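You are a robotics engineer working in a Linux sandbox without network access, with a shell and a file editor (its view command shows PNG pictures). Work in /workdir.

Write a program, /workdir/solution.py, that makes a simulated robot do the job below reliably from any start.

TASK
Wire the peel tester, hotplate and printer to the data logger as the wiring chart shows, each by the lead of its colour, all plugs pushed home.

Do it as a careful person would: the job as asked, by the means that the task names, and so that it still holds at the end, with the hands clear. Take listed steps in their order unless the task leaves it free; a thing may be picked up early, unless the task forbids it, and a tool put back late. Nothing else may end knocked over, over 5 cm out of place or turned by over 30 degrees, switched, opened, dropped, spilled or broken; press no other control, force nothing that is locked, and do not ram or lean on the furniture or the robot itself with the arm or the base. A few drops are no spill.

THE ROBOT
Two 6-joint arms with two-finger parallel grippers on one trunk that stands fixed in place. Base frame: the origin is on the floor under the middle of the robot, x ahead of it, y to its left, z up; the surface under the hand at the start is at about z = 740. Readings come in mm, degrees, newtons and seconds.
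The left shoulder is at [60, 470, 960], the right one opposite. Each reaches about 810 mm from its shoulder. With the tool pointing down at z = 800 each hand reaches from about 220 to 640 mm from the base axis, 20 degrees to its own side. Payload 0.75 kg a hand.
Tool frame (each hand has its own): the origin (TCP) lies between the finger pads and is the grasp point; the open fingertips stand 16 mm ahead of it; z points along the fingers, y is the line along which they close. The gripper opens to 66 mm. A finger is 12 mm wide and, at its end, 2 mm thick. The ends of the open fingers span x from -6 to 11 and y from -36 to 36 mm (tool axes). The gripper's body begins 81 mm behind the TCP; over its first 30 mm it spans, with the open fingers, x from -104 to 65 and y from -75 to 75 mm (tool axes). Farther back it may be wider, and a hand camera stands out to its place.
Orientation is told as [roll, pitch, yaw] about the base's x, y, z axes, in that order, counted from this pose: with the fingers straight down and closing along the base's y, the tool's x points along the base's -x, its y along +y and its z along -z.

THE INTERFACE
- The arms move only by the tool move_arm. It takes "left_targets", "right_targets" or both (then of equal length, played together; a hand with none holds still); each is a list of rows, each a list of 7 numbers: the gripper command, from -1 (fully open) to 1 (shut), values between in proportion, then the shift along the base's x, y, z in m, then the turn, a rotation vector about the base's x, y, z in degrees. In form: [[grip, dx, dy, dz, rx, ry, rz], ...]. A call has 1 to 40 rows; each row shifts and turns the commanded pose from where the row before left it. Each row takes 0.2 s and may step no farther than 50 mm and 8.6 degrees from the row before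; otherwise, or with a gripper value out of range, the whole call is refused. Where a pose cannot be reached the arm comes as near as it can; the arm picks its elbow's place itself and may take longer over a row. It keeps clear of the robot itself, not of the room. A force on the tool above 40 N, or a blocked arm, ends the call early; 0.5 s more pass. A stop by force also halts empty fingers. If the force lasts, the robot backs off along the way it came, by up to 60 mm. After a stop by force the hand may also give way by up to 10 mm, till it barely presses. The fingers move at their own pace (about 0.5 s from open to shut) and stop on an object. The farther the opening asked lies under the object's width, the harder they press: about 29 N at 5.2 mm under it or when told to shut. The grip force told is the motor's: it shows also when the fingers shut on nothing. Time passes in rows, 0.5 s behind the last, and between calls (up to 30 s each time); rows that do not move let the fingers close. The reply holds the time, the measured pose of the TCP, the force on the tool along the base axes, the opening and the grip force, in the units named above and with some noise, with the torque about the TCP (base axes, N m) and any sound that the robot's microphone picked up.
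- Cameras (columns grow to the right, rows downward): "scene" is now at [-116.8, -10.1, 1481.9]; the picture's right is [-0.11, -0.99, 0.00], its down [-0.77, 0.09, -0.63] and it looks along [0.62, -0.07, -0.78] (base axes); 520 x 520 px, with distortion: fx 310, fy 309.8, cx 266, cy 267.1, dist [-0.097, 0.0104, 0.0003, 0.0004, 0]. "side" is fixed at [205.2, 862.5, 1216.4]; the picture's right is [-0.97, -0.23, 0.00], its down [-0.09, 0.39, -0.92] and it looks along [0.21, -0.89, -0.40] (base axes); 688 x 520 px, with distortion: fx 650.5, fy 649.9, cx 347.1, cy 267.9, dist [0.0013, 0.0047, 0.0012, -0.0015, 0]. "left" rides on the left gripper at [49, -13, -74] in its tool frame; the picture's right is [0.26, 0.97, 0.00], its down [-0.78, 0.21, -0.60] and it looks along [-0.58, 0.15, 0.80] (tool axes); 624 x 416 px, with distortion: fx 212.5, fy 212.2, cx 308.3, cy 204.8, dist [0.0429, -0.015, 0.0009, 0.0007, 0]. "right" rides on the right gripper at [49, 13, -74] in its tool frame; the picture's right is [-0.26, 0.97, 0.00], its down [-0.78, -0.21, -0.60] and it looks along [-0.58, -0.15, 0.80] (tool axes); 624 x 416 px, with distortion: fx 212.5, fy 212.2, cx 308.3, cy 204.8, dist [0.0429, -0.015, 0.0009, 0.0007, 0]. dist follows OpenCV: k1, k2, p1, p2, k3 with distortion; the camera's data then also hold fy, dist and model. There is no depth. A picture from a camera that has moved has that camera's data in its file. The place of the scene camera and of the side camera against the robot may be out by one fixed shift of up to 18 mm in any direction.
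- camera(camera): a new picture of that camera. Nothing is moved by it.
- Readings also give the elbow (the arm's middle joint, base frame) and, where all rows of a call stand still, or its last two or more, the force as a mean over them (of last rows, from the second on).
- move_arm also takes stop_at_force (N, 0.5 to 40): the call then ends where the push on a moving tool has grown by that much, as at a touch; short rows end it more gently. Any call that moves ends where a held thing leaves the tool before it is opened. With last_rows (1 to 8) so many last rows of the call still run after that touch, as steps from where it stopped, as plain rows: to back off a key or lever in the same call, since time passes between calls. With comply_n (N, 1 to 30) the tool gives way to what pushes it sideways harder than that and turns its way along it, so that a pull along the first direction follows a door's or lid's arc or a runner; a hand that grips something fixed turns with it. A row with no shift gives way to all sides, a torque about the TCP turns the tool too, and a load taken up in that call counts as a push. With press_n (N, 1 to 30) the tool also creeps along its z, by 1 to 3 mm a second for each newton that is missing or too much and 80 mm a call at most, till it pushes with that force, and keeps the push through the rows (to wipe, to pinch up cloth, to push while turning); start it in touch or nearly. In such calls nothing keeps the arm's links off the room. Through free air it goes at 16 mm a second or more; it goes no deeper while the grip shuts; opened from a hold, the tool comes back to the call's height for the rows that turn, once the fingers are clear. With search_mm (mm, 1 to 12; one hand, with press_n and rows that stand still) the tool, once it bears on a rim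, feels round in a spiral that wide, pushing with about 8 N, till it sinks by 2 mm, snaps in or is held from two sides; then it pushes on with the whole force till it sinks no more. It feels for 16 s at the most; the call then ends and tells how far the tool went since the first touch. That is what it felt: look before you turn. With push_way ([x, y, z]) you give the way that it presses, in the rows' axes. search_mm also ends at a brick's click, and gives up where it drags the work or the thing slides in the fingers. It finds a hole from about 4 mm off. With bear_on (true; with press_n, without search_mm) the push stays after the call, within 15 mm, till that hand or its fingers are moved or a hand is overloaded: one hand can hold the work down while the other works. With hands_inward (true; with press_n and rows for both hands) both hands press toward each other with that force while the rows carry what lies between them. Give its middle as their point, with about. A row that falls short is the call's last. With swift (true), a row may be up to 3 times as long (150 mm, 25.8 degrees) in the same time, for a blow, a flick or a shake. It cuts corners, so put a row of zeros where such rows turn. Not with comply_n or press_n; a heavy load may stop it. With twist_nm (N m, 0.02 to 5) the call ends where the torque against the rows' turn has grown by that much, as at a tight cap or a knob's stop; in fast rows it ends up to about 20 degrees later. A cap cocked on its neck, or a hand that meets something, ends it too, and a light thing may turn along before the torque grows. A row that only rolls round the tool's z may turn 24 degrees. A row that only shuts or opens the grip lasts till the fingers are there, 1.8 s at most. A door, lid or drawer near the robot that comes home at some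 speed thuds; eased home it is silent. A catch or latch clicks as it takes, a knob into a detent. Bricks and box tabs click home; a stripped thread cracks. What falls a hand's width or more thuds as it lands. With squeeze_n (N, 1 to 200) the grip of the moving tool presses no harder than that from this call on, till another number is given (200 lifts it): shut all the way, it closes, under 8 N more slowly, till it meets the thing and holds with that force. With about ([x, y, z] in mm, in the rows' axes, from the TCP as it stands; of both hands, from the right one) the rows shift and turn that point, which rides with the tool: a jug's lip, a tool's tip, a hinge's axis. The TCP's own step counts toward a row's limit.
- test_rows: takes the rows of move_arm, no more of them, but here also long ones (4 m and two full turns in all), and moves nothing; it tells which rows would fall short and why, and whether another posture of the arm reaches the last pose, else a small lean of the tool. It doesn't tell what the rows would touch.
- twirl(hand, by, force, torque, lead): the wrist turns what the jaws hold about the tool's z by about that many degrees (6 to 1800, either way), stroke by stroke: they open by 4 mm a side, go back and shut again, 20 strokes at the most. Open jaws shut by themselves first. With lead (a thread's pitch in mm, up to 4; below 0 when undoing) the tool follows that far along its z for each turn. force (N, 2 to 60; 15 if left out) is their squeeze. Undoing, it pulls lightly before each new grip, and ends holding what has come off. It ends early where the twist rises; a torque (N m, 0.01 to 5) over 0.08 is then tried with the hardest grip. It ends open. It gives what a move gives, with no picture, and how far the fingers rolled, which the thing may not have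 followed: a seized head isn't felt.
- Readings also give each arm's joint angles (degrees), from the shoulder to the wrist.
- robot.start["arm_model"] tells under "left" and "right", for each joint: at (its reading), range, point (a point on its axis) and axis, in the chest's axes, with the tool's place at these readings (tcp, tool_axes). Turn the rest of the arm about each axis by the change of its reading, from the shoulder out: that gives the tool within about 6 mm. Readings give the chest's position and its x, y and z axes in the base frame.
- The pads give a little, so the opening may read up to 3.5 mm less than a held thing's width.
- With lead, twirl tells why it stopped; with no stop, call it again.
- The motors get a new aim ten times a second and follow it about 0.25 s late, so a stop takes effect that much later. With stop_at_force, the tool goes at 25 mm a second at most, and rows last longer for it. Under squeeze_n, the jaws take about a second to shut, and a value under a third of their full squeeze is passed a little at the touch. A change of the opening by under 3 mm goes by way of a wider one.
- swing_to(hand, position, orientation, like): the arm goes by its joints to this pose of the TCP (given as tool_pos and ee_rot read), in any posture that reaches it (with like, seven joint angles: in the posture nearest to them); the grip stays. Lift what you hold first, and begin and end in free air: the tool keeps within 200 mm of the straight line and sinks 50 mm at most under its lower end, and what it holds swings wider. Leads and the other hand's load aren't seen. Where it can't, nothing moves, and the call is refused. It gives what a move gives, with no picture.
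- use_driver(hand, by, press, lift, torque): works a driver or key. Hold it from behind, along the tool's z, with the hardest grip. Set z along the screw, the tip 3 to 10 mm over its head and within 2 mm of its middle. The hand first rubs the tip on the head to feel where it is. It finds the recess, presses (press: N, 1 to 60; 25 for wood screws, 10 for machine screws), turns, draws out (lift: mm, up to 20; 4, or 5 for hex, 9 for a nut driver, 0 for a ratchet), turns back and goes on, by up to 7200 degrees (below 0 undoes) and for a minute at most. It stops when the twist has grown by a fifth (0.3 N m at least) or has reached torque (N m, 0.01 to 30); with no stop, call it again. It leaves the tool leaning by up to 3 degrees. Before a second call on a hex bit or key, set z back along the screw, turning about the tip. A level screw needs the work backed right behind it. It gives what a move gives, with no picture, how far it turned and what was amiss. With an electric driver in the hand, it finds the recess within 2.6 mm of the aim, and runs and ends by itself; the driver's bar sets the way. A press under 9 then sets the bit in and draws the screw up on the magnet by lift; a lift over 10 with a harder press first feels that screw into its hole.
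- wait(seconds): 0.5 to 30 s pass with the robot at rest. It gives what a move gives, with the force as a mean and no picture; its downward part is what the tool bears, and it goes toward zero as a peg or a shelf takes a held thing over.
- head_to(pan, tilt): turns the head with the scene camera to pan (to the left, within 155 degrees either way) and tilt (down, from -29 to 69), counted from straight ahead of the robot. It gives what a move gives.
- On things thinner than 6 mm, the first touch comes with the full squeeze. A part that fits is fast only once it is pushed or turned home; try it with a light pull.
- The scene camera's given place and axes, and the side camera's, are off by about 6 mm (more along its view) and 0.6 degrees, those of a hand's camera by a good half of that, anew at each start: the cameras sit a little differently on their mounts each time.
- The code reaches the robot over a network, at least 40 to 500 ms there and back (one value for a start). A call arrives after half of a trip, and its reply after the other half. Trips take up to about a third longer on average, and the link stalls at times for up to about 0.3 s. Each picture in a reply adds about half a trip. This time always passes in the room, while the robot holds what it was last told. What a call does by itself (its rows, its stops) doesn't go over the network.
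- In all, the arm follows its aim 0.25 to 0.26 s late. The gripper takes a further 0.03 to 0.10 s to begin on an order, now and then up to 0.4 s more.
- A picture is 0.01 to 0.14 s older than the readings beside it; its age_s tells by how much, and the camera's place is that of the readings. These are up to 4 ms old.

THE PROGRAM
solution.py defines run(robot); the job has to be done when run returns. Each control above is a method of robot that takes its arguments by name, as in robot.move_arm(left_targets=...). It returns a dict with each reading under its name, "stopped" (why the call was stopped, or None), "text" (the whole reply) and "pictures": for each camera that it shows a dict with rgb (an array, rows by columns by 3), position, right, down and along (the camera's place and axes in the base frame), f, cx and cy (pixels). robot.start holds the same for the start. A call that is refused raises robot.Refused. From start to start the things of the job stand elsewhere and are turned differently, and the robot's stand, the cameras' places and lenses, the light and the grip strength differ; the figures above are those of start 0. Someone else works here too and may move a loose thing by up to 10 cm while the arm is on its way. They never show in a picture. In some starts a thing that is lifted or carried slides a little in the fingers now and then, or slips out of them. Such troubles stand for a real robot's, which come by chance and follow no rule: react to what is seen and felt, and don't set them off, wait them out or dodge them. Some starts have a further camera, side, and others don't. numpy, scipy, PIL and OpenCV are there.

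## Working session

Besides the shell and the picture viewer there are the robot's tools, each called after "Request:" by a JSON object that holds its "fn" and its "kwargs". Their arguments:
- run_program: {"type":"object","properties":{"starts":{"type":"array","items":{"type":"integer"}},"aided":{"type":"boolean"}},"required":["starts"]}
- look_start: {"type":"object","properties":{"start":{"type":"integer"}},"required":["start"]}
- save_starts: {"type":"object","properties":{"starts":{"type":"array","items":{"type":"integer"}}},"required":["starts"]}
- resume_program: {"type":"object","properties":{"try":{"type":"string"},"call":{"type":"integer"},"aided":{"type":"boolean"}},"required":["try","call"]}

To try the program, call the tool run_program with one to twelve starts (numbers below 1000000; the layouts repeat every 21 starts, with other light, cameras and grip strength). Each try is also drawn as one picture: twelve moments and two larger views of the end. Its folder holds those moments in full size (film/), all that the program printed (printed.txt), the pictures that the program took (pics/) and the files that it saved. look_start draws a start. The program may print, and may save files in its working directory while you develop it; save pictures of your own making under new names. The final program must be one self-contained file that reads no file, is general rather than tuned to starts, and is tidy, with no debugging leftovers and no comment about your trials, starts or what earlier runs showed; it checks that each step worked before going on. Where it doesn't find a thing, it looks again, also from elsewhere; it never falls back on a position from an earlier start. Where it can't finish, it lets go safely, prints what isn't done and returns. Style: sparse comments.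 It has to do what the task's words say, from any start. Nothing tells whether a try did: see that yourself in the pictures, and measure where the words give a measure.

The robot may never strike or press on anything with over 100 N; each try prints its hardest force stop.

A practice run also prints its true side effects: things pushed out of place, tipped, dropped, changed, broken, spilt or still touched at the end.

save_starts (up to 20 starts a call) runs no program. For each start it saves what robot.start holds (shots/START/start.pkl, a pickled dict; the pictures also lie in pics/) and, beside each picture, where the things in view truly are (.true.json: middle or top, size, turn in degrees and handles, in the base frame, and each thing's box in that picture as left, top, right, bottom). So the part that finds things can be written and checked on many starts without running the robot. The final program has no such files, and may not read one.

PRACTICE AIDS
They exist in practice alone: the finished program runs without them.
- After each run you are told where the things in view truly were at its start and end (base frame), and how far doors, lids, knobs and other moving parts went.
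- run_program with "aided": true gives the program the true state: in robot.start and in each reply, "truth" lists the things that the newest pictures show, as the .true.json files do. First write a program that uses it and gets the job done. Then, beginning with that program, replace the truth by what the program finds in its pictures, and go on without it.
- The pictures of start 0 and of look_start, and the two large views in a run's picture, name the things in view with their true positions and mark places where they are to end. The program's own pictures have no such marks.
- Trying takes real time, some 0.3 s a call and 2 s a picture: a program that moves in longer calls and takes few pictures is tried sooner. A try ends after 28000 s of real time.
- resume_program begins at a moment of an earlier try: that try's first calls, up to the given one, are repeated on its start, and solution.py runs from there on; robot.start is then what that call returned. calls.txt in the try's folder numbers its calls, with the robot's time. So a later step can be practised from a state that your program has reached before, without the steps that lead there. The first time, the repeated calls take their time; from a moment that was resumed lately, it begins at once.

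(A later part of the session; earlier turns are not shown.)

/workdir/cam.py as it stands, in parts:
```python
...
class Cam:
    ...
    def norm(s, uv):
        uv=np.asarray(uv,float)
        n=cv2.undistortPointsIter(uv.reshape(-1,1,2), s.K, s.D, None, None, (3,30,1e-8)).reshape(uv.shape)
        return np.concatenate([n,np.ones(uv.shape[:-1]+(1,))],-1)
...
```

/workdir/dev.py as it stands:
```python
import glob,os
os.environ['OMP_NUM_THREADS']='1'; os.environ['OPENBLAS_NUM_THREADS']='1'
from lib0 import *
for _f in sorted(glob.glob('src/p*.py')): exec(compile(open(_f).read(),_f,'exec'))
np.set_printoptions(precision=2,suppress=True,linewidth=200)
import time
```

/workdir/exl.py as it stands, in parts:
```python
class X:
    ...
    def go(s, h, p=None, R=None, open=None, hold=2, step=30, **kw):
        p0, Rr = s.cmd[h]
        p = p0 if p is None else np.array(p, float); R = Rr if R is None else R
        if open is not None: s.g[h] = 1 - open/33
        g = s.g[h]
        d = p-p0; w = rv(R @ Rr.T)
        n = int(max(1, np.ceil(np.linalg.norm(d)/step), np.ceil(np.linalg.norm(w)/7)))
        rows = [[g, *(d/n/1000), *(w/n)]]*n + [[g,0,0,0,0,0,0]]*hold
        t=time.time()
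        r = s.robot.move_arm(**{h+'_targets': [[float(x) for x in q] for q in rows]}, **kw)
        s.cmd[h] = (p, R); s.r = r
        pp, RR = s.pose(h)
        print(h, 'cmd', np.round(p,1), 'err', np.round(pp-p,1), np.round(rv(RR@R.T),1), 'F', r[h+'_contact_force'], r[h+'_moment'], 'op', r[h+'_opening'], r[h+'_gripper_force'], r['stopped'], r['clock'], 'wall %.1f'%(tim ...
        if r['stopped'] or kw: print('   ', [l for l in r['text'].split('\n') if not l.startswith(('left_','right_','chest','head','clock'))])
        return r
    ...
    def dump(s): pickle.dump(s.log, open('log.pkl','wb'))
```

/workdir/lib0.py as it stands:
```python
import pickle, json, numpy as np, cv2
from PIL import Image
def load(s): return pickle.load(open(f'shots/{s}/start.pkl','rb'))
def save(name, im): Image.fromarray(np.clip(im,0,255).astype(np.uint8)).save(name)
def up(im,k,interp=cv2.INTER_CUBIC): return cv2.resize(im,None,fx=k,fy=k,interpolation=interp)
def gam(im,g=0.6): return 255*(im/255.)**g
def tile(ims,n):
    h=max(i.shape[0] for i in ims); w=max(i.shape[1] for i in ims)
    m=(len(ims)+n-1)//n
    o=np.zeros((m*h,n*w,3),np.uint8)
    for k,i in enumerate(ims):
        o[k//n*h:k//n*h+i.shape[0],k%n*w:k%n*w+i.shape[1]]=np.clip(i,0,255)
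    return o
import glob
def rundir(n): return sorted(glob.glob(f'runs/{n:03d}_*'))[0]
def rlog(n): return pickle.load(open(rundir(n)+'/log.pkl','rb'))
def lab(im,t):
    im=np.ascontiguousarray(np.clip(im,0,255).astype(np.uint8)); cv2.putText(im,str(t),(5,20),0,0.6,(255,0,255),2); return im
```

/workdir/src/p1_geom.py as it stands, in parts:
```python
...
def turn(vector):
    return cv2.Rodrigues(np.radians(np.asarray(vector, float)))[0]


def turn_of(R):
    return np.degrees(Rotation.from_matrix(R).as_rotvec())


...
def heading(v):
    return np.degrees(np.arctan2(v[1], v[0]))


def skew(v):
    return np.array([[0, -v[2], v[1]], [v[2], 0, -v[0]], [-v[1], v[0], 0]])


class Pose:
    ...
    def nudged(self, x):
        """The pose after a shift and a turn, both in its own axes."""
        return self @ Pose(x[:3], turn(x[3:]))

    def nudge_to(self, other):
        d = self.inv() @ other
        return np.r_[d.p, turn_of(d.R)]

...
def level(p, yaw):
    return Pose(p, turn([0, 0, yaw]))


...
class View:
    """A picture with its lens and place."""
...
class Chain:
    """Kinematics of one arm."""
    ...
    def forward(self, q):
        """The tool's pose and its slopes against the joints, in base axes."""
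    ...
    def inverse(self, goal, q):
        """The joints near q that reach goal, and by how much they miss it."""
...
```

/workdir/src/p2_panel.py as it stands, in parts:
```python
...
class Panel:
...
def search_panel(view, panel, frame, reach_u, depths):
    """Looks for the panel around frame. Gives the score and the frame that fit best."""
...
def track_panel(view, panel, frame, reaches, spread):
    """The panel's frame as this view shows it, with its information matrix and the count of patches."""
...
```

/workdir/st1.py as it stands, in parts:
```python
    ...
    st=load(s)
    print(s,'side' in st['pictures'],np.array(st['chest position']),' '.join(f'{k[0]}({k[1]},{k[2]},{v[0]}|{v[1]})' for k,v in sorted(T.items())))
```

View /workdir/v/a.png

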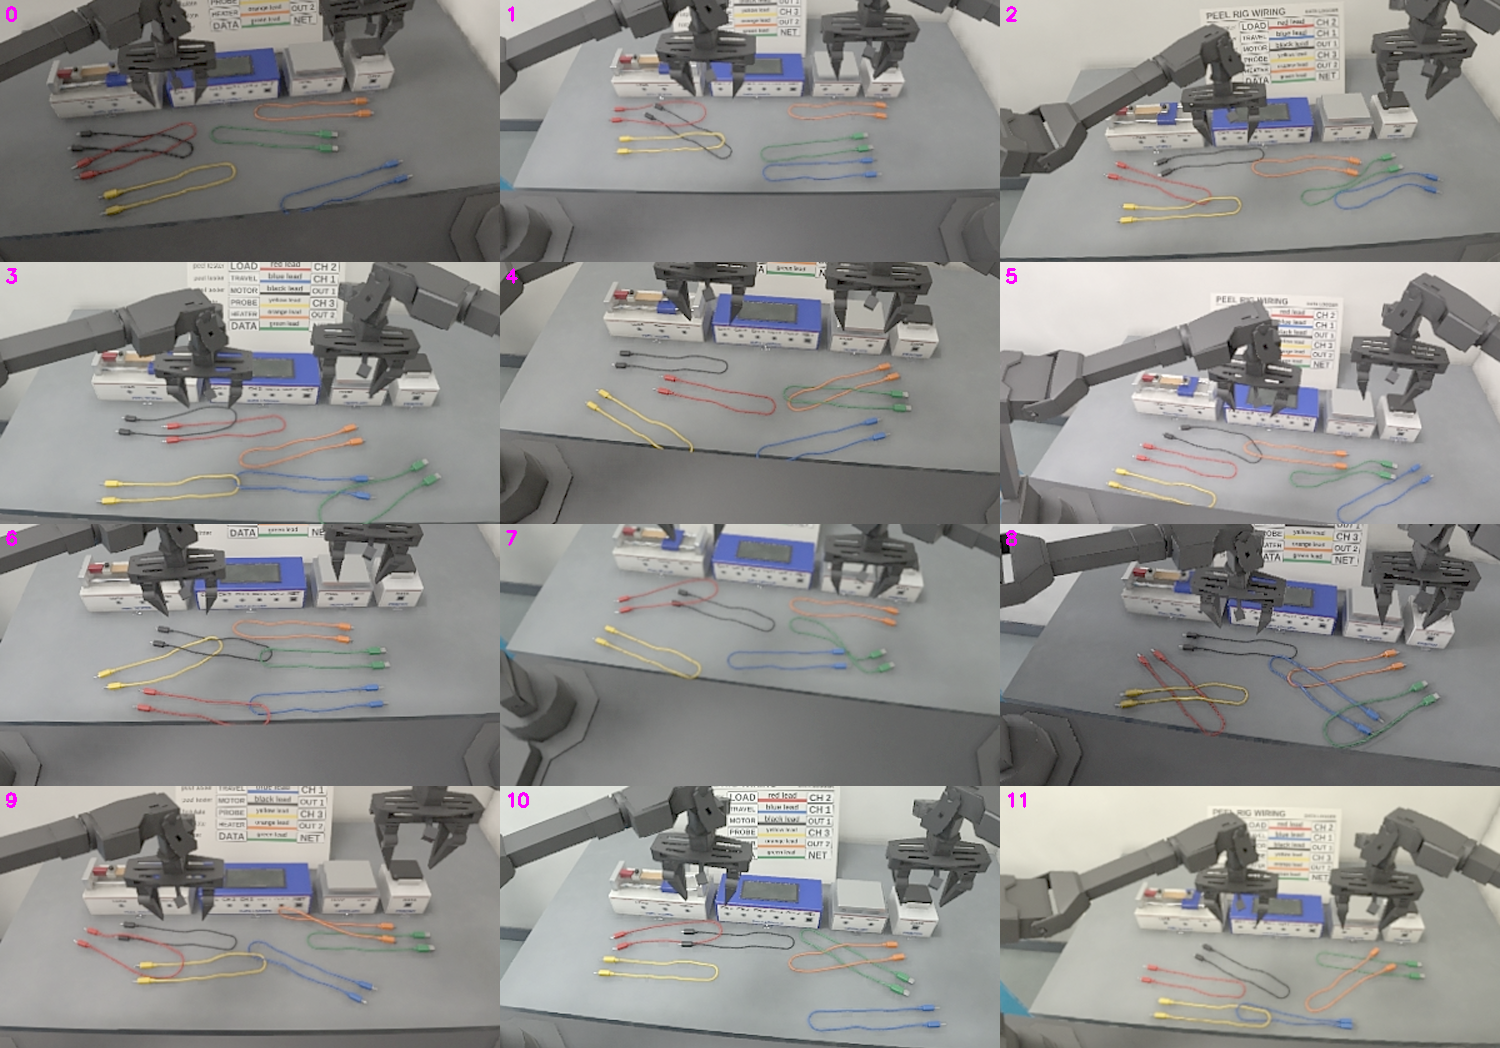

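```bash
cd /workdir; cat > fr1.py <<'E'
exec(open('dev.py').read())
for r in (0,21):
    L=pickle.load(open(f'runs/005_start{r}/log.pkl','rb')); st=load(r)
    C={h:Chain(st,h) for h in HANDS}
    prev=None
    for i,l in enumerate(L):
        if r==21 and i>=34: break
        h=l['cam']; c=C[h]; s=l['state']
        rd=Pose(s[h+'_tool_pos'],Rotation.from_euler('xyz',s[h+'_ee_rot'],degrees=True).as_matrix()@TOOL_DOWN)
        qr=np.array(s[h+'_joint angles'])[c.used]
        q,_=c.inverse(rd,qr); qc,_=c.inverse(Pose(*l['cmd'][h]),q)
        if prev is not None and (r==0 or i<17): print(i,h[0],'dq',q-prev,'lag',qc-q, 'q',np.round(q) if i<35 else '',np.round(q-qr,1) if i<3 else '')
        prev=q
E
python3 fr1.py | sed 's/  */ /g'
```

```text
1 l dq [ 9.08 3.16 -6.93 16.06 0.68 -9.86] lag [ 0.58 1.66 -1.4 1.34 1.15 -0.16] q [ 37. 23. 127. -123. 36. 150.] [-0.1 -0.1 -0. -0. -0.1 -0. ]
2 l dq [ 7.6 4.41 -9.11 14.3 1.66 -9.95] lag [ 0.41 1.44 -1.45 1.18 0.99 -0.18] q [ 45. 28. 118. -109. 38. 141.] [ 0. -0. -0. -0. -0. -0.1]
3 l dq [ 7.68 7.38 -15.23 16.38 3.35 -13.61] lag [ 0.32 1.18 -1.38 0.95 0.97 0.02] q [ 52. 35. 103. -93. 41. 127.] 
4 l dq [ 5.12 8.07 -16.06 11.78 4.2 -11.42] lag [ 0.23 1.07 -1.96 1.17 1.11 -0.52] q [ 57. 43. 86. -81. 46. 115.] 
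5 l dq [ 3.57 8.76 -17.91 9.28 5.02 -11.07] lag [ 0.09 1.24 -2.46 1.1 1.3 -0.58] q [ 61. 52. 69. -72. 51. 104.] 
6 l dq [ 2.58 10.68 -21.49 7.7 6.43 -11.35] lag [-0.09 1.61 -3.54 1.13 1.49 -1.05] q [ 63. 63. 47. -64. 57. 93.] 
7 l dq [ -7.75 -22.4 34.22 29.33 -10.34 -16.58] lag [-0.07 -0.59 -0.83 0.48 0.72 -0.18] q [ 56. 40. 81. -35. 47. 76.] 
8 l dq [ 0.25 5.33 -11.56 11.95 16.73 13.95] lag [-0.16 0.93 -1.35 0.53 0.3 -0.06] q [ 56. 45. 70. -23. 63. 90.] 
9 l dq [ -3.88 -6.95 15.68 9.1 -23.33 -54.51] lag [-0.12 -0.56 -0.71 -0.35 0.2 0.25] q [ 52. 39. 85. -14. 40. 36.] 
10 l dq [ -5.69 14.5 -30.64 13.69 32.06 9.97] lag [ 0.03 1.42 -2.55 -0.15 1.27 0.48] q [46. 53. 55. 0. 72. 46.] 
11 l dq [ 13.36 -24.44 27.69 -14.8 -9.29 19.43] lag [ 0.07 -0.69 -0.07 0.1 0.02 0.33] q [ 60. 29. 82. -15. 63. 65.] 
12 l dq [-21.79 -10.18 36.74 -29.49 -37.7 9.55] lag [ 0.18 0.52 -0.64 -2.05 0.19 2.59] q [ 38. 18. 119. -44. 25. 75.] 
13 l dq [ 1.89 4.15 -6.61 14.8 14.41 11.48] lag [-0. 1.39 -1.58 0.55 0.41 -0.11] q [ 40. 23. 113. -29. 40. 86.] 
14 l dq [ -7.52 -3.25 6.98 24.89 -17.22 -75.36] lag [ 0.34 0.12 -0.38 -2.63 -0.55 2.75] q [ 32. 19. 120. -4. 22. 11.] 
15 l dq [ -3.05 11.58 -22.74 5.36 29.87 17.38] lag [ 0.15 1.22 -1.47 -0.9 0.41 1. ] q [29. 31. 97. 1. 52. 28.] 
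16 l dq [ 12.73 -28.1 23.36 -13.87 -5.6 21.12] lag [ 0.69 -0.18 0.29 -0.98 0.1 1.85] q [ 42. 3. 120. -13. 47. 49.] 
17 r dq [ -20.95 16.43 16.71 -136.84 -10.02 116.66] lag [-0.07 0.95 -0.61 0.37 0.07 -0.07] q [ 21. 19. 137. -150. 37. 166.] 
18 r dq [10.39 2.84 -5.36 16.37 0.4 -8.63] lag [ 0.09 0.61 -1. 0.95 -0.01 -0.67] q [ 31. 22. 132. -133. 37. 158.] 
19 r dq [ 9.83 4.27 -9.25 17.43 1.07 -11.33] lag [ 0.15 0.57 -1.14 1.24 0.12 -0.79] q [ 41. 26. 122. -116. 38. 146.] 
20 r dq [ 7.71 5.53 -11.52 14.98 2.34 -11.22] lag [ 0.03 0.57 -1.57 1.56 0.09 -1.27] q [ 49. 32. 111. -101. 40. 135.] 
21 r dq [ 6.65 8.12 -17.07 15.08 4.08 -13.75] lag [-0.08 0.53 -1.54 1.25 0.16 -1.01] q [ 56. 40. 94. -86. 44. 121.] 
22 r dq [ 4.31 9.42 -19.01 10.98 5.09 -12.23] lag [-0.02 0.39 -1.77 1.41 0.37 -1.2 ] q [ 60. 49. 75. -75. 50. 109.] 
23 r dq [ 2.74 8.85 -17.99 7.48 5.16 -10.07] lag [-0.22 0.72 -2.61 1.46 0.69 -1.53] q [ 63. 58. 57. -67. 55. 99.] 
24 r dq [ -6.85 -17.66 24.69 32.57 -7.91 -21.86] lag [-0.19 -1.06 -0.86 0.79 0.57 -0.72] q [ 56. 41. 81. -35. 47. 77.] 
25 r dq [ -3.61 -1.8 4.48 20.81 -7.38 -40.53] lag [-0.27 -0.86 -1.1 0.22 0.83 -0.34] q [ 52. 39. 86. -14. 39. 37.] 
26 r dq [ 3.81 6.95 -15.77 -8.75 23.73 54.59] lag [-0.24 0.63 -1.65 0.75 0.52 -0.72] q [ 56. 46. 70. -23. 63. 91.] 
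27 r dq [ -9.49 7.88 -15.9 22.28 9.12 -44.24] lag [-0.13 0.77 -1.87 0.59 1.09 -0.51] q [47. 54. 54. -1. 72. 47.] 
28 r dq [ 13.36 -24.36 28.11 -14.17 -9.35 18.76] lag [-0.09 -1.4 0.14 0.21 -0.08 0.03] q [ 60. 29. 82. -15. 63. 66.] 
29 r dq [-21.79 -10.01 37.11 -32.06 -37.93 12.3 ] lag [ 0.01 -0.34 -0.82 0.59 0.33 -0.45] q [ 38. 19. 119. -47. 25. 78.] 
30 r dq [ -5.62 -0.24 0.78 41.41 -3.63 -66.09] lag [ 0.15 0.41 -0.97 -1.67 0.41 1.86] q [ 32. 19. 120. -5. 21. 12.] 
31 r dq [ 7.35 3.98 -7.76 -24.13 18.19 75.11] lag [-0.01 0.95 -1.39 0.73 0.4 -0.71] q [ 40. 23. 112. -30. 40. 87.] 
32 r dq [-10.38 7.93 -15.2 29.93 12.31 -57.8 ] lag [-0.05 1.16 -1.84 -0.4 0.74 0.19] q [29. 31. 97. 0. 52. 29.] 
33 r dq [ 13.16 -28.13 23.24 -14.13 -4.93 22.08] lag [ 0.07 -0.2 0.02 -0.21 -0.24 0.08] q [ 43. 3. 120. -14. 47. 51.] 
34 l dq [ 7.77 44.9 -48.88 -12.16 0.51 14.11] lag [ 0.3 1.21 -2.47 0.05 1.14 0.28] q [ 50. 48. 72. -26. 47. 65.] 
35 l dq [ 0.02 0.17 -0.45 0.12 0.01 -0.24] lag [ 0.11 1.29 -2.51 0.07 1.29 0.21] q 
36 l dq [-0.11 0.23 -0.55 0.21 0.15 -0.35] lag [ 0.06 1.31 -2.47 -0.01 1.3 0.23] q 
37 l dq [-0.11 0.24 -0.39 0.14 0. -0.24] lag [-0. 1.33 -2.59 -0.02 1.47 0.15] q 
38 l dq [-0.2 0.31 -0.71 0.2 0.28 -0.45] lag [ 0.04 1.28 -2.4 -0.09 1.35 0.27] q 
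39 l dq [ 0.01 0.06 -0.1 -0.01 0.07 0.1 ] lag [ 0.19 0.96 -1.79 -0.21 1.11 0.5 ] q 
40 l dq [ 0.03 0.04 0.25 -0.13 -0.01 0.48] lag [ 0.33 0.66 -1.53 -0.21 0.95 0.34] q 
41 l dq [ 0.16 -0.02 0.46 -0.18 -0.16 0.32] lag [ 0.33 0.43 -1.49 -0.17 0.94 0.35] q 
42 l dq [ 0.12 0.07 0.26 0.06 -0.11 0.09] lag [ 0.38 0.11 -1.26 -0.36 0.9 0.58] q 
43 l dq [ 0.18 -0.08 0.68 -0.3 -0.19 0.47] lag [ 0.37 -0.05 -1.44 -0.19 0.93 0.44] q 
44 l dq [ 0.21 -0.01 0.83 -0.18 -0.25 0.39] lag [ 0.33 -0.29 -1.78 -0.14 1.03 0.37] q 
45 l dq [ 0.14 -0.15 0.4 -0.01 -0.13 0.21] lag [ 0.36 -0.38 -1.7 -0.27 1.01 0.47] q 
46 l dq [ 0.02 -0.08 0.12 -0.13 -0.11 0.03] lag [ 0.17 -0.07 -2.3 -0.01 1.27 0.13] q 
47 l dq [-0.01 0.01 -0.4 0.14 0.15 -0.42] lag [ 0.01 0.17 -2.38 -0.01 1.28 0.22] q 
48 l dq [-0.05 -0.03 -0.15 0.02 0.01 -0.11] lag [-0.11 0.44 -2.72 0.1 1.42 0.01] q 
49 l dq [-0.16 0.02 -0.09 0.04 0.04 -0.11] lag [-0.08 0.12 -2.03 -0.02 1.06 0.15] q 
50 l dq [-0.18 -0.05 0.14 -0.06 -0.3 0.09] lag [-0.04 -0.13 -1.58 -0.05 1.04 0.08] q 
51 l dq [-0.1 -0.05 0.5 0.05 -0.31 -0.07] lag [-0.09 -0.38 -1.49 -0.18 1.03 0.18] q 
52 l dq [-0.18 -0.09 0.65 -0.06 -0.31 0.05] lag [-0.05 -0.58 -1.56 -0.21 1.02 0.15] q 
53 l dq [ 0. -0.02 -0. 0.01 0.02 -0.01] lag [ 0.09 -0.27 -2.14 -0.14 1.32 0.14] q 
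54 l dq [ 0. -0.08 -0.33 -0.04 0.23 -0.01] lag [ 0.23 0.11 -2.4 -0.01 1.4 0.12] q 
55 l dq [ 0.02 0.01 -0.61 0.02 0.41 -0.09] lag [ 0.35 0.39 -2.38 0.05 1.32 0.18] q 
56 l dq [ 0.18 -0.02 -0.43 0.13 0.25 -0.08] lag [ 0.31 0.71 -2.55 0. 1.39 0.23] q 
57 l dq [ 0.18 -0.04 -0.59 -0.04 0.31 0.17] lag [ 0.26 1.06 -2.58 0.13 1.4 0.02] q 
58 l dq [ 0.23 0.03 -0.69 0.07 0.42 -0.05] lag [ 0.16 1.34 -2.5 0.14 1.31 0.04] q 
59 l dq [ 0.04 0.19 -0.36 0.11 0.07 -0.09] lag [ 0.26 1.46 -2.77 0.11 1.57 0.1 ] q 
60 l dq [-0. 0.03 -0.05 0.01 0.02 -0.02] lag [ 0.13 1.13 -2.09 0.01 1.21 0.15] q 
61 l dq [ 0.01 0.05 0.28 -0.04 -0.2 0.05] lag [-0.02 0.77 -1.76 -0.03 1.08 0.14] q 
62 l dq [ 0.02 0.05 0.22 -0.02 -0.14 0.03] lag [-0.17 0.41 -1.36 -0.1 0.89 0.14] q 
63 l dq [-0.06 -0.03 0.08 -0.01 -0.07 -0.03] lag [-0.12 0.23 -1.46 -0. 1.16 0.05] q 
64 l dq [-0.04 -0.04 -0.03 0.21 0.23 -0.38] lag [-0.07 0.07 -1.45 -0.13 1.13 0.3 ] q 
65 l dq [ 0.02 -0.03 0.03 -0.06 0.09 0.06] lag [-0.1 -0.11 -1.51 0.02 1.25 0.11] q 
66 l dq [-0.06 -0.06 0.13 0.14 0.14 -0.22] lag [-0.03 -0.25 -1.67 -0.04 1.31 0.2 ] q 
67 l dq [-0.01 -0.03 0.03 0. -0.01 -0.01] lag [-0.03 -0.02 -1.67 -0.12 1.11 0.33] q 
68 l dq [ 0. -0.01 -0. 0. 0.01 -0.01] lag [-0.03 0.19 -1.65 -0.21 0.89 0.47] q 
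69 l dq [ 0. 0.03 0.06 -0.09 -0.23 0.27] lag [-0.03 0.37 -1.69 -0.21 0.92 0.33] q 
70 l dq [-0.01 -0. -0. -0.03 -0.18 0.1 ] lag [-0.02 0.58 -1.67 -0.27 0.9 0.36] q 
71 l dq [ 0.02 0. 0.02 -0.14 -0.06 0.13] lag [-0.04 0.79 -1.67 -0.22 0.75 0.37] q 
72 l dq [-0.02 -0. 0.04 -0.15 -0.31 0.09] lag [-0.02 1. -1.71 -0.16 0.87 0.4 ] q 
73 l dq [-0.02 -0.01 0.08 -0.06 -0.25 0.14] lag [-0. 1.22 -1.78 -0.19 0.92 0.4 ] q 
74 l dq [ 0. -0.01 0.05 -0.02 -0.04 0.03] lag [-0. 1.02 -1.84 -0.08 1.16 0.24] q 
75 l dq [-0.02 0.01 -0.02 0.14 0.05 -0.12] lag [ 0.02 0.8 -1.83 -0.13 1.31 0.23] q 
76 l dq [ 0.04 0.04 -0.11 -0.06 0.45 -0.04] lag [-0.02 0.55 -1.73 0.02 1.07 0.14] q 
1 l dq [ 9.14 3.5 -7.32 15.62 0.77 -9.41] lag [ 0.44 0.96 -0.89 1.06 0.88 -0.36] q [ 37. 24. 126. -123. 37. 151.] [-0. 0. -0. 0.1 -0.1 -0.1]
2 l dq [ 7.69 4.37 -9.16 14.46 1.71 -10.2 ] lag [ 0.18 0.77 -0.9 0.74 0.65 -0.13] q [ 45. 28. 117. -109. 38. 141.] [-0.1 -0. 0. 0. -0.1 -0. ]
3 l dq [ 7.53 7.24 -14.82 15.72 3.21 -12.98] lag [ 0.24 0.64 -1.25 1.2 0.76 -0.58] q [ 52. 36. 102. -93. 42. 128.] 
4 l dq [ 5.14 8.15 -16.5 12.14 4.19 -11.86] lag [ 0.14 0.45 -1.37 1.07 0.9 -0.69] q [ 57. 44. 86. -81. 46. 116.] 
5 l dq [ 3.48 8.9 -18.29 9.43 5.13 -11.38] lag [ 0.09 0.47 -1.5 0.86 0.98 -0.45] q [ 61. 53. 68. -71. 51. 104.] 
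6 l dq [ 2.4 10.7 -21.76 7.85 6.31 -11.7 ] lag [ 0.08 0.82 -2.32 0.76 1.29 -0.59] q [ 63. 63. 46. -64. 57. 93.] 
7 l dq [ -7.81 -22.71 35.24 28.9 -10.62 -16.1 ] lag [ 0.17 -1.07 -0.6 0.52 0.78 -0.2 ] q [ 55. 41. 81. -35. 47. 77.] 
8 l dq [ 0.44 5.37 -11.72 11.88 16.85 13.98] lag [-0.11 0.4 -0.94 0.66 0.23 -0.12] q [ 56. 46. 69. -23. 63. 91.] 
9 l dq [ -3.98 -7.05 15.75 9.46 -23.5 -55.17] lag [ 0.03 -0.98 -0.4 -0.59 0.31 0.84] q [ 52. 39. 85. -13. 40. 35.] 
10 l dq [ -5.54 14.11 -30.01 13.54 31.75 10.51] lag [ 0.03 1.37 -2.85 -0.22 1.69 0.5 ] q [46. 53. 55. 0. 72. 46.] 
11 l dq [ 13.46 -24.25 27.38 -14.67 -9.07 19.51] lag [-0.03 -0.91 -0.06 -0.11 0.21 0.29] q [ 60. 29. 82. -14. 63. 65.] 
12 l dq [-21.93 -9.76 36.64 -31.64 -37.74 11.66] lag [ 0.21 -0.1 -0.54 -0.21 0.44 0.53] q [ 38. 19. 119. -46. 25. 77.] 
13 l dq [ 1.98 3.95 -7.08 16.59 15.13 9.36] lag [-0.05 0.96 -1.01 0.67 -0.07 -0.11] q [ 40. 23. 112. -29. 40. 86.] 
14 l dq [ -7.52 -3.29 7.47 24.75 -18.33 -75.09] lag [ 0.28 -0.26 -0.32 -2.36 0.06 2.44] q [ 32. 20. 120. -5. 22. 11.] 
15 l dq [ -2.92 11.5 -22.94 5.2 30.63 17.21] lag [-0.04 0.89 -1.19 -0.45 0.27 0.84] q [29. 31. 97. 0. 52. 29.] 
16 l dq [ 12.86 -28.84 24.27 -13.88 -6.09 22.01] lag [ 0.38 0.23 -0.33 -0.55 0.43 0.83] q [ 42. 2. 121. -13. 46. 51.] 
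```

```bash
cd /workdir; cat > src/p3_arm.py <<'E'

# ---------------------------------------------------------------- arms

# Friction lets each joint rest this far behind its command, in degrees.
PLAY = np.array([0.21, 0.82, 0.55, 0.16, 0.18, 0.16])


class Trouble(Exception):
    """A step did not work."""


class Arm:
    """One arm, moved by true poses: readings corrected by joint offsets, commands by the joints' play."""

    def __init__(self, robot, hand):
        self.robot, self.hand, self.side = robot, hand, SIDE[hand]
        self.chain = Chain(robot.start, hand)
        self.offsets, self.slack = np.zeros(6), np.zeros(6)
        self.asked_opening = 66.
        self.read(robot.start)
        self.given_mount = self.chain.forward(self.q)[0].inv() @ View(robot.start['pictures'][hand]).pose
        self.mount = self.given_mount

    def read(self, reply):
        angles = Rotation.from_euler('xyz', reply[self.hand + '_ee_rot'], degrees=True)
        tool = Pose(reply[self.hand + '_tool_pos'], angles.as_matrix() @ TOOL_DOWN)
        self.q = self.chain.inverse(tool, np.array(reply[self.hand + '_joint angles'])[self.chain.used])[0]
        self.force = np.array(reply.get(self.hand + '_mean force', reply[self.hand + '_contact_force']), float)
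        self.opening = reply[self.hand + '_opening']
        self.stopped = reply['stopped']

    @property
    def pose(self):
        return self.chain.forward(self.q + self.offsets)[0]

    def solve(self, goal, q):
        q, miss = self.chain.inverse(goal, q + self.offsets)
        q -= self.offsets
        inside = np.all((q > self.chain.limits[:, 0] + 3) & (q < self.chain.limits[:, 1] - 3))
        return q if miss < 0.5 and inside and q[2] > 25 else None

    def plan(self, goals, step=30., q=None):
        """Joint angles along straight lines through the goals, or None."""
        path = [self.q if q is None else q]
        start = self.chain.forward(path[0] + self.offsets)[0]
        for goal in goals:
            spin = turn_of(goal.R @ start.R.T)
            count = int(max(norm(goal.p - start.p) / step, norm(spin) / 6)) + 1
            for t in np.arange(1, count + 1) / count:
                q = self.solve(Pose(start.p + t * (goal.p - start.p), turn(t * spin) @ start.R), path[-1])
                if q is None or np.abs(q - path[-1]).max() > 25:
                    return None
                path.append(q)
            start = goal
        return path

    def send(self, commands, rest=1, **options):
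        """Runs through these joint commands, of which the first is the present one."""
        grip = float(np.clip(1 - self.asked_opening / 33, -1, 1))
        poses = [self.chain.forward(q)[0] for q in commands]
        rows = []
        for a, b in zip(poses, poses[1:]):
            shift, spin = b.p - a.p, turn_of(b.R @ a.R.T)
            count = int(max(norm(shift) / 49, norm(spin) / 8.4)) + 1
            rows += [[grip] + (np.r_[shift / 1000, spin] / count).tolist()] * count
        rows += [[grip] + [0.] * 6] * rest
        for first in range(0, len(rows), 40):
            reply = self.robot.move_arm(**{self.hand + '_targets': rows[first:first + 40]}, **options)
            self.read(reply)
            if self.stopped:
                break
        return reply

    def follow(self, path, firm=False, **options):
        """Follows a joint path. With firm, the slack that a contact leaves is remembered."""
        commands, slack, run = [self.q + self.slack], self.slack, np.zeros(6)
        for a, b in zip(path, path[1:]):
            run = np.where((b - a) * run >= 0, run, 0) + b - a
            slack = slack + (PLAY * np.sign(run) - slack) * np.clip(np.abs(run) / 0.06 - 0.3, 0, 1)
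            commands.append(b + slack)
        reply = self.send(commands, **options)
        self.slack = slack + path[-1] - self.q
        if not firm:
            sliding = np.abs(run) > 1
            self.slack = np.where(sliding, slack, np.clip(self.slack, -PLAY, PLAY))
        if self.stopped:
            self.slack = np.zeros(6)
        return reply

    def go(self, *goals, step=30., within=None, **options):
        for attempt in range(5):
            path = self.plan(goals if attempt == 0 else goals[-1:], step)
            if path is None:
                raise Trouble('the %s arm cannot go there' % self.hand)
            self.follow(path, **options)
            if self.stopped:
                raise Trouble('the %s arm was stopped: %s' % (self.hand, self.stopped))
            miss = self.pose.nudge_to(goals[-1])
            if within is None or (norm(miss[:3]) < within and norm(miss[3:]) < 0.5 + within):
                break

    def open(self, opening, **options):
        self.asked_opening = opening
        self.send([self.q], rest=2, **options)

    def look(self):
        view = View(self.robot.camera(camera=self.hand)['pictures'][self.hand])
        view.q = self.chain.inverse(view.pose @ self.given_mount.inv(), self.q)[0]
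        view.arm, view.opening = self, self.opening
        self.place(view)
        return view

    def place(self, view):
        view.tool = self.chain.forward(view.q + self.offsets)[0]
        view.pose = view.tool @ self.mount
        view.free = finger_mask(view, self.mount)


def finger_mask(view, mount):
    free = np.ones(view.rgb.shape[:2], np.float32)
    free[150:] = 0
    return free


def carried(point, frame):
    """Turns a shift and a turn about point, in base axes, into a nudge of frame."""
    A = np.kron(np.eye(2), frame.R.T)
    A[:3, 3:] = -frame.R.T @ np.radians(skew(frame.p - point))
    return A


class Calibration:
    """Joint offsets, camera mounts and panel places that best explain all views of the panels."""

    def __init__(self, arms, table):
        self.arms, self.table = list(arms), table
        self.frames, self.sightings = {}, []

    def add(self, view, name, frame, information):
        self.frames.setdefault(name, level(frame.p, heading(frame.R[:, 0])))
        self.sightings.append((view.arm, view.q, name, view.pose.inv() @ frame, information))

    def solve(self, rounds=4):
        names = list(self.frames)
        size = 12 * len(self.arms) + 4 * len(names)
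        stiffness = 1 / np.square(([1.5] * 3 + [3.] * 3 + [3.] * 3 + [0.4] * 3) * len(self.arms)
                                  + [1e3, 1e3, 0.7, 1e2] * len(names))
        for _ in range(rounds):
            away = [np.r_[a.offsets, a.given_mount.nudge_to(a.mount)] for a in self.arms]
            away += [[0, 0, self.frames[n].p[2] - self.table - SOCKET_HEIGHT, 0] for n in names]
            H, g = np.diag(stiffness), -stiffness * np.concatenate(away)
            self.misfits = []
            for arm, q, name, seen, information in self.sightings:
                tool, slopes = arm.chain.forward(q + arm.offsets)
                camera, frame = tool @ arm.mount, self.frames[name]
                miss = (camera @ seen).nudge_to(frame)
                by_camera = carried(camera.p, frame)
                J = np.zeros((6, size))
                i, k = 12 * self.arms.index(arm), 12 * len(self.arms) + 4 * names.index(name)
                J[:, i:i + 6] = -carried(tool.p, frame) @ slopes
                J[:, i + 6:i + 12] = -by_camera @ np.kron(np.eye(2), camera.R)
                J[:, k:k + 4] = carried(frame.p, frame)[:, [0, 1, 2, 5]]
                noise = by_camera @ np.diag(np.square([0.3] * 3 + [0.12] * 3)) @ by_camera.T
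                W = information @ np.linalg.inv(np.eye(6) + noise @ information)
                self.misfits.append(miss @ W @ miss)
                W = W / (1 + self.misfits[-1] / 15)
                H += J.T @ W @ J
                g -= J.T @ W @ miss
            step = np.linalg.solve(H, g)
            for i, arm in enumerate(self.arms):
                arm.offsets = arm.offsets + step[12 * i:12 * i + 6]
                arm.mount = arm.mount.nudged(step[12 * i + 6:12 * i + 12])
            for name, d in zip(names, step[12 * len(self.arms):].reshape(-1, 4)):
                self.frames[name] = level(self.frames[name].p + d[:3], heading(self.frames[name].R[:, 0]) + d[3])
        self.spread = np.sqrt(np.diag(np.linalg.inv(H)))
E
cat > t2.py <<'E'
exec(open('dev.py').read())
P={n:Panel(n) for n in PANELS}
class Fake:
    def __init__(s,st): s.start=st
    def camera(s,camera): return {'pictures':{camera:s.pic}}
for r in (0,21):
    L=pickle.load(open(f'runs/005_start{r}/log.pkl','rb')); rb=Fake(load(r))
    A={h:Arm(rb,h) for h in HANDS}; C=Calibration(A.values(),740)
    guess={'PEEL TESTER':295,LOGGER:3,'HOTPLATE':-227,'PRINTER':-372}
    for i in [5,22,3,20,1,18]+list(range(7,17))+list(range(24,34)):
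        l=L[i]; a=A[l['cam']]; a.read(l['state']); rb.pic=l['pic']; v=a.look(); out=[]
        for n in PANELS:
            if n not in C.frames or i==22:
                if abs(guess[n]-v.pose.p[1])>130: continue
                s,f=search_panel(v,P[n],level([530,guess[n],775],0),60,np.arange(-40,41,13))
            else: f=C.frames[n]
            f2,I,k=track_panel(v,P[n],f,(8,4,2),[10,10,10,4,4,4])
            if k>=4: C.add(v,n,f2,I); out.append(f'{n[:4]} {k} {f.nudge_to(f2)}')
        t=time.time(); C.solve()
        print(i,out,'%.2f'%(time.time()-t))
    for a in A.values(): print(a.offsets,a.given_mount.nudge_to(a.mount),a.mount.p,turn_of(a.mount.R))
    for n,f in C.frames.items(): print(n,f.p,heading(f.R[:,0]))
    print(np.round(C.misfits)); print(C.spread)
    pickle.dump({h:(a.offsets,a.mount.p,a.mount.R) for h,a in A.items()},open(f'calib{r}.pkl','wb'))
E
python3 t2.py | sed 's/  */ /g' | tail -42
```

```text
DATA LOGGER [533.08 2.47 775.09] 0.34657620137805495
HOTPLATE [ 534.75 -227.49 775.2 ] 0.3475972356669171
PEEL TESTER [531.78 292.62 775.12] 0.35469080556321836
PRINTER [ 535.6 -372.42 775.01] 0.2920671159155906
[1. 1. 3. 1. 2. 0. 3. 0. 1.]
[0.33 0.4 0.6 0.36 0.3 0.64 2.27 1.92 2.94 0.3 0.32 0.35 0.32 0.29 0.39 0.23 0.15 0.44 2.28 1.15 2.34 0.25 0.28 0.33 2.95 3.56 0.46 0.36 2.86 3.57 0.46 0.41 3.67 3.48 0.54 0.41 3.23 3.51 0.5
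 0.49]
5 ['DATA 22 [-2.44 0.52 0.82 -0.09 1.72 -0.77]'] 0.01
22 ['DATA 24 [-0.21 0.32 0.61 0.38 3.62 -0.28]'] 0.01
3 ['DATA 11 [-4.29 0.04 -2.01 0.26 0.94 0.25]'] 0.01
20 ['DATA 21 [ 5.51 -0.23 2.44 0.11 -0.46 -0.23]', 'HOTP 11 [ 2.17 -1.8 -0.9 0.29 -0.44 -0.01]'] 0.02
1 ['PEEL 15 [ 0.45 -0.86 -0.4 -0.02 -0.06 0.48]'] 0.03
18 ['DATA 4 [-0.09 -1.23 -0.56 -0.16 0.63 -0.08]', 'HOTP 11 [ 0.02 -0.5 -0.62 0.06 0.62 -0.42]', 'PRIN 7 [ 5.22 -4.13 -1.96 0.07 0.29 0.35]'] 0.05
7 [] 0.05
8 [] 0.03
9 [] 0.04
10 [] 0.03
11 [] 0.05
12 [] 0.05
13 [] 0.05
14 [] 0.06
15 [] 0.05
16 [] 0.05
24 [] 0.05
25 [] 0.04
26 [] 0.04
27 [] 0.03
28 [] 0.03
29 ['DATA 6 [ 1.83 3.29 -0.51 0.35 -0.11 0.52]'] 0.04
30 [] 0.04
31 [] 0.06
32 [] 0.05
33 [] 0.04
[-0.01 -0.22 0.29 -1.74 1.37 1.77] [-2.79 -2.35 -0.22 -0.17 0.08 0.08] [ 50.69 -15.75 -73.64] [-31.43 -23.98 72.52]
[ 2.33 0.01 -0.25 -5.27 -0.33 -2.16] [ 3.23 -2.42 -0.14 0.36 0.13 -0.02] [ 49.89 17.03 -72.83] [-25.58 -32.84 100.85]
DATA LOGGER [531.85 2.57 775.23] 0.5926576067419298
HOTPLATE [ 534.36 -227.58 775.17] 0.5872025475709092
PEEL TESTER [529.7 292.79 774.86] 0.5401384429769891
PRINTER [ 535.35 -372.36 774.94] 0.46750877702813515
[1. 1. 3. 1. 2. 0. 2. 4. 0. 0.]
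[0.32 0.39 0.58 0.35 0.29 0.63 2.26 1.9 2.93 0.29 0.31 0.35 0.31 0.28 0.37 0.19 0.13 0.43 2.26 1.1 2.21 0.23 0.27 0.33 2.87 3.47 0.44 0.35 2.75 3.51 0.45 0.4 3.59 3.4 0.54 0.4 3.11 3.46 0.5
 0.49]
```

```bash
cd /workdir; python3 -c "
exec(open('dev.py').read())
L=pickle.load(open('runs/005_start21/log.pkl','rb')); L4=rlog(4)
save('v/a.png',tile([lab(gam(L[i]['pic']['rgb'],.6),i) for i in (5,22,7,11)]+[lab(gam(L4[i]['pic']['rgb'],.5),i) for i in (2,5)],2))
"
```

```text
(no output)
```

View /workdir/v/a.png

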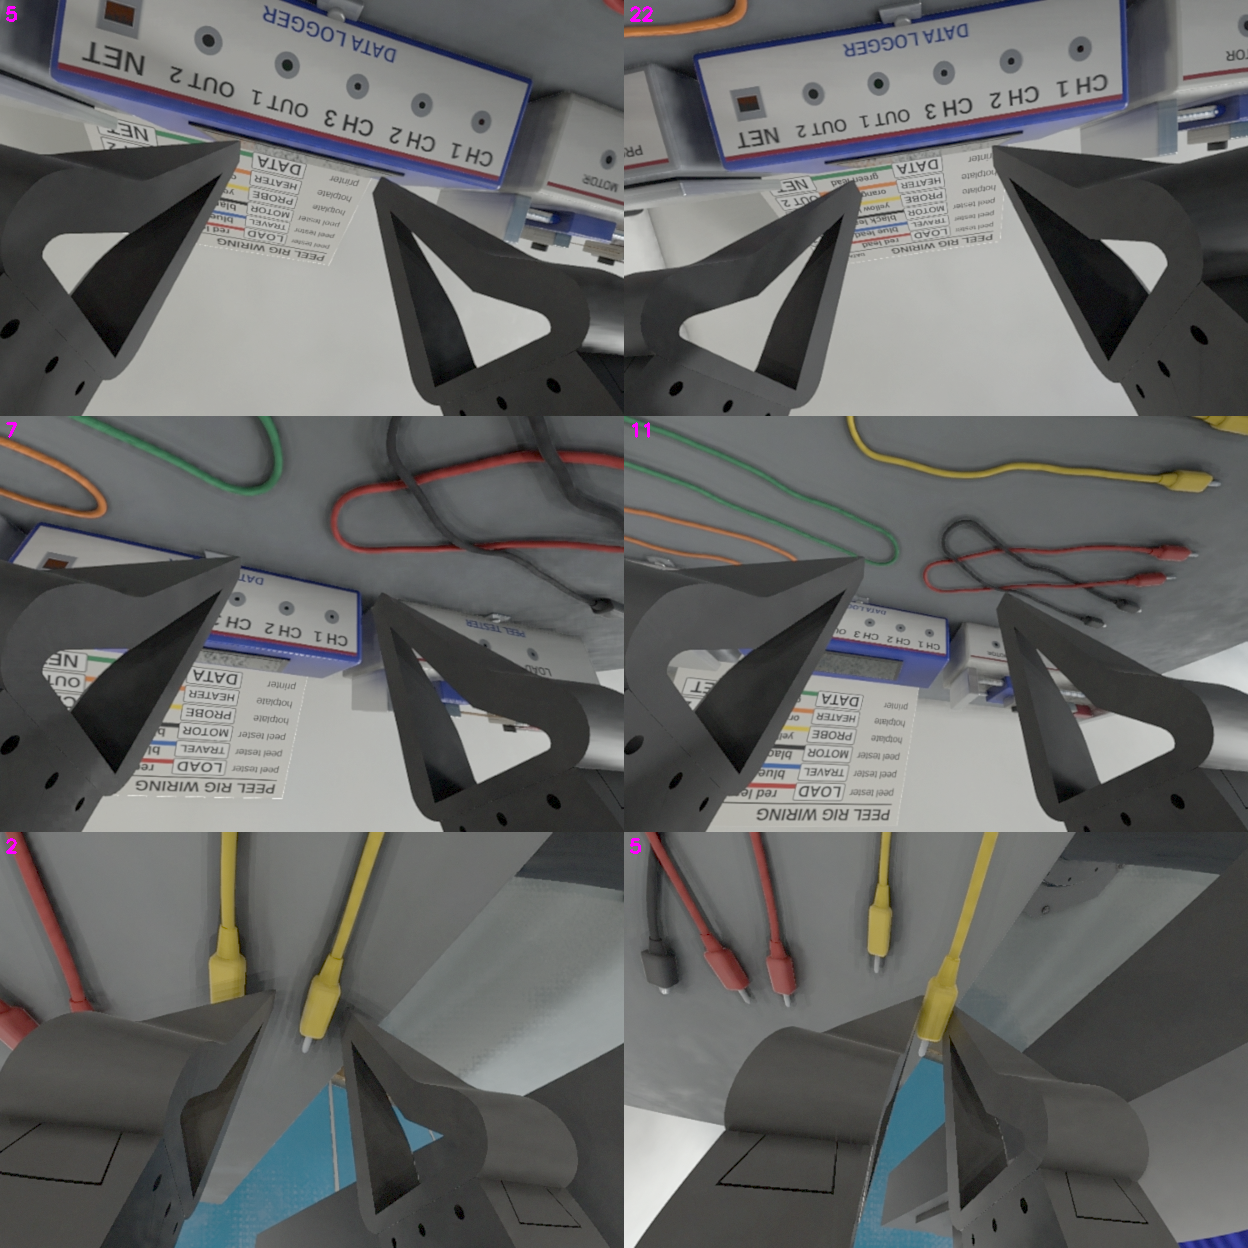

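```bash
cd /workdir; ls runs/004_start0 runs/004_start0/pics; head -8 runs/004_start0/calls.txt | cut -c1-250; cat runs/004_start0/pics/$(ls runs/004_start0/pics | grep json | tail -1) | head -c 900; df -h /workdir | tail -1
```

```text
runs/004_start0:
calls.txt
film
film.png
log.pkl
pics
printed.txt
solution.py

runs/004_start0/pics:
000_left.json
000_left.png
000_right.json
000_right.png
000_scene.json
000_scene.png
000_side.json
000_side.png
004_left.json
004_left.png
006_left.json
006_left.png
008_left.json
008_left.png
009_side.json
009_side.png
011_left.json
011_left.png
014_left.json
014_left.png
015_side.json
015_side.png
019_left.json
019_left.png
020_side.json
020_side.png
028_scene.json
028_scene.png
030_left.json
030_left.png
032_left.json
032_left.png
035_left.json
035_left.png
036_side.json
036_side.png
038_left.json
038_left.png
040_left.json
040_left.png
041_side.json
041_side.png
045_left.json
045_left.png
046_side.json
046_side.png
054_scene.json
054_scene.png
056_left.json
056_left.png
058_left.json
058_left.png
061_left.json
061_left.png
062_side.json
062_side.png
064_left.json
064_left.png
066_left.json
066_left.png
067_side.json
067_side.png
071_left.json
071_left.png
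072_side.json
072_side.png
080_scene.json
080_scene.png
1 2.0 s move_arm
2 6.0 s move_arm
3 6.0 s camera
4 7.6 s move_arm
5 7.6 s camera
6 9.4 s move_arm
7 9.5 s camera
8 9.6 s camera
{"position": [-116.8, -10.1, 1481.9], "right": [-0.111, -0.9938, 0.0], "down": [-0.7749, 0.0865, -0.6261], "along": [0.6222, -0.0695, -0.7798], "f": 310.0, "cx": 266.0, "cy": 267.1, "fy": 309.8, "dist": [-0.097, 0.0104, 0.0003, 0.0004, 0], "model": "radial", "age_s": 0.038}/dev/vda        252G  1.8G   80G   3% /
```

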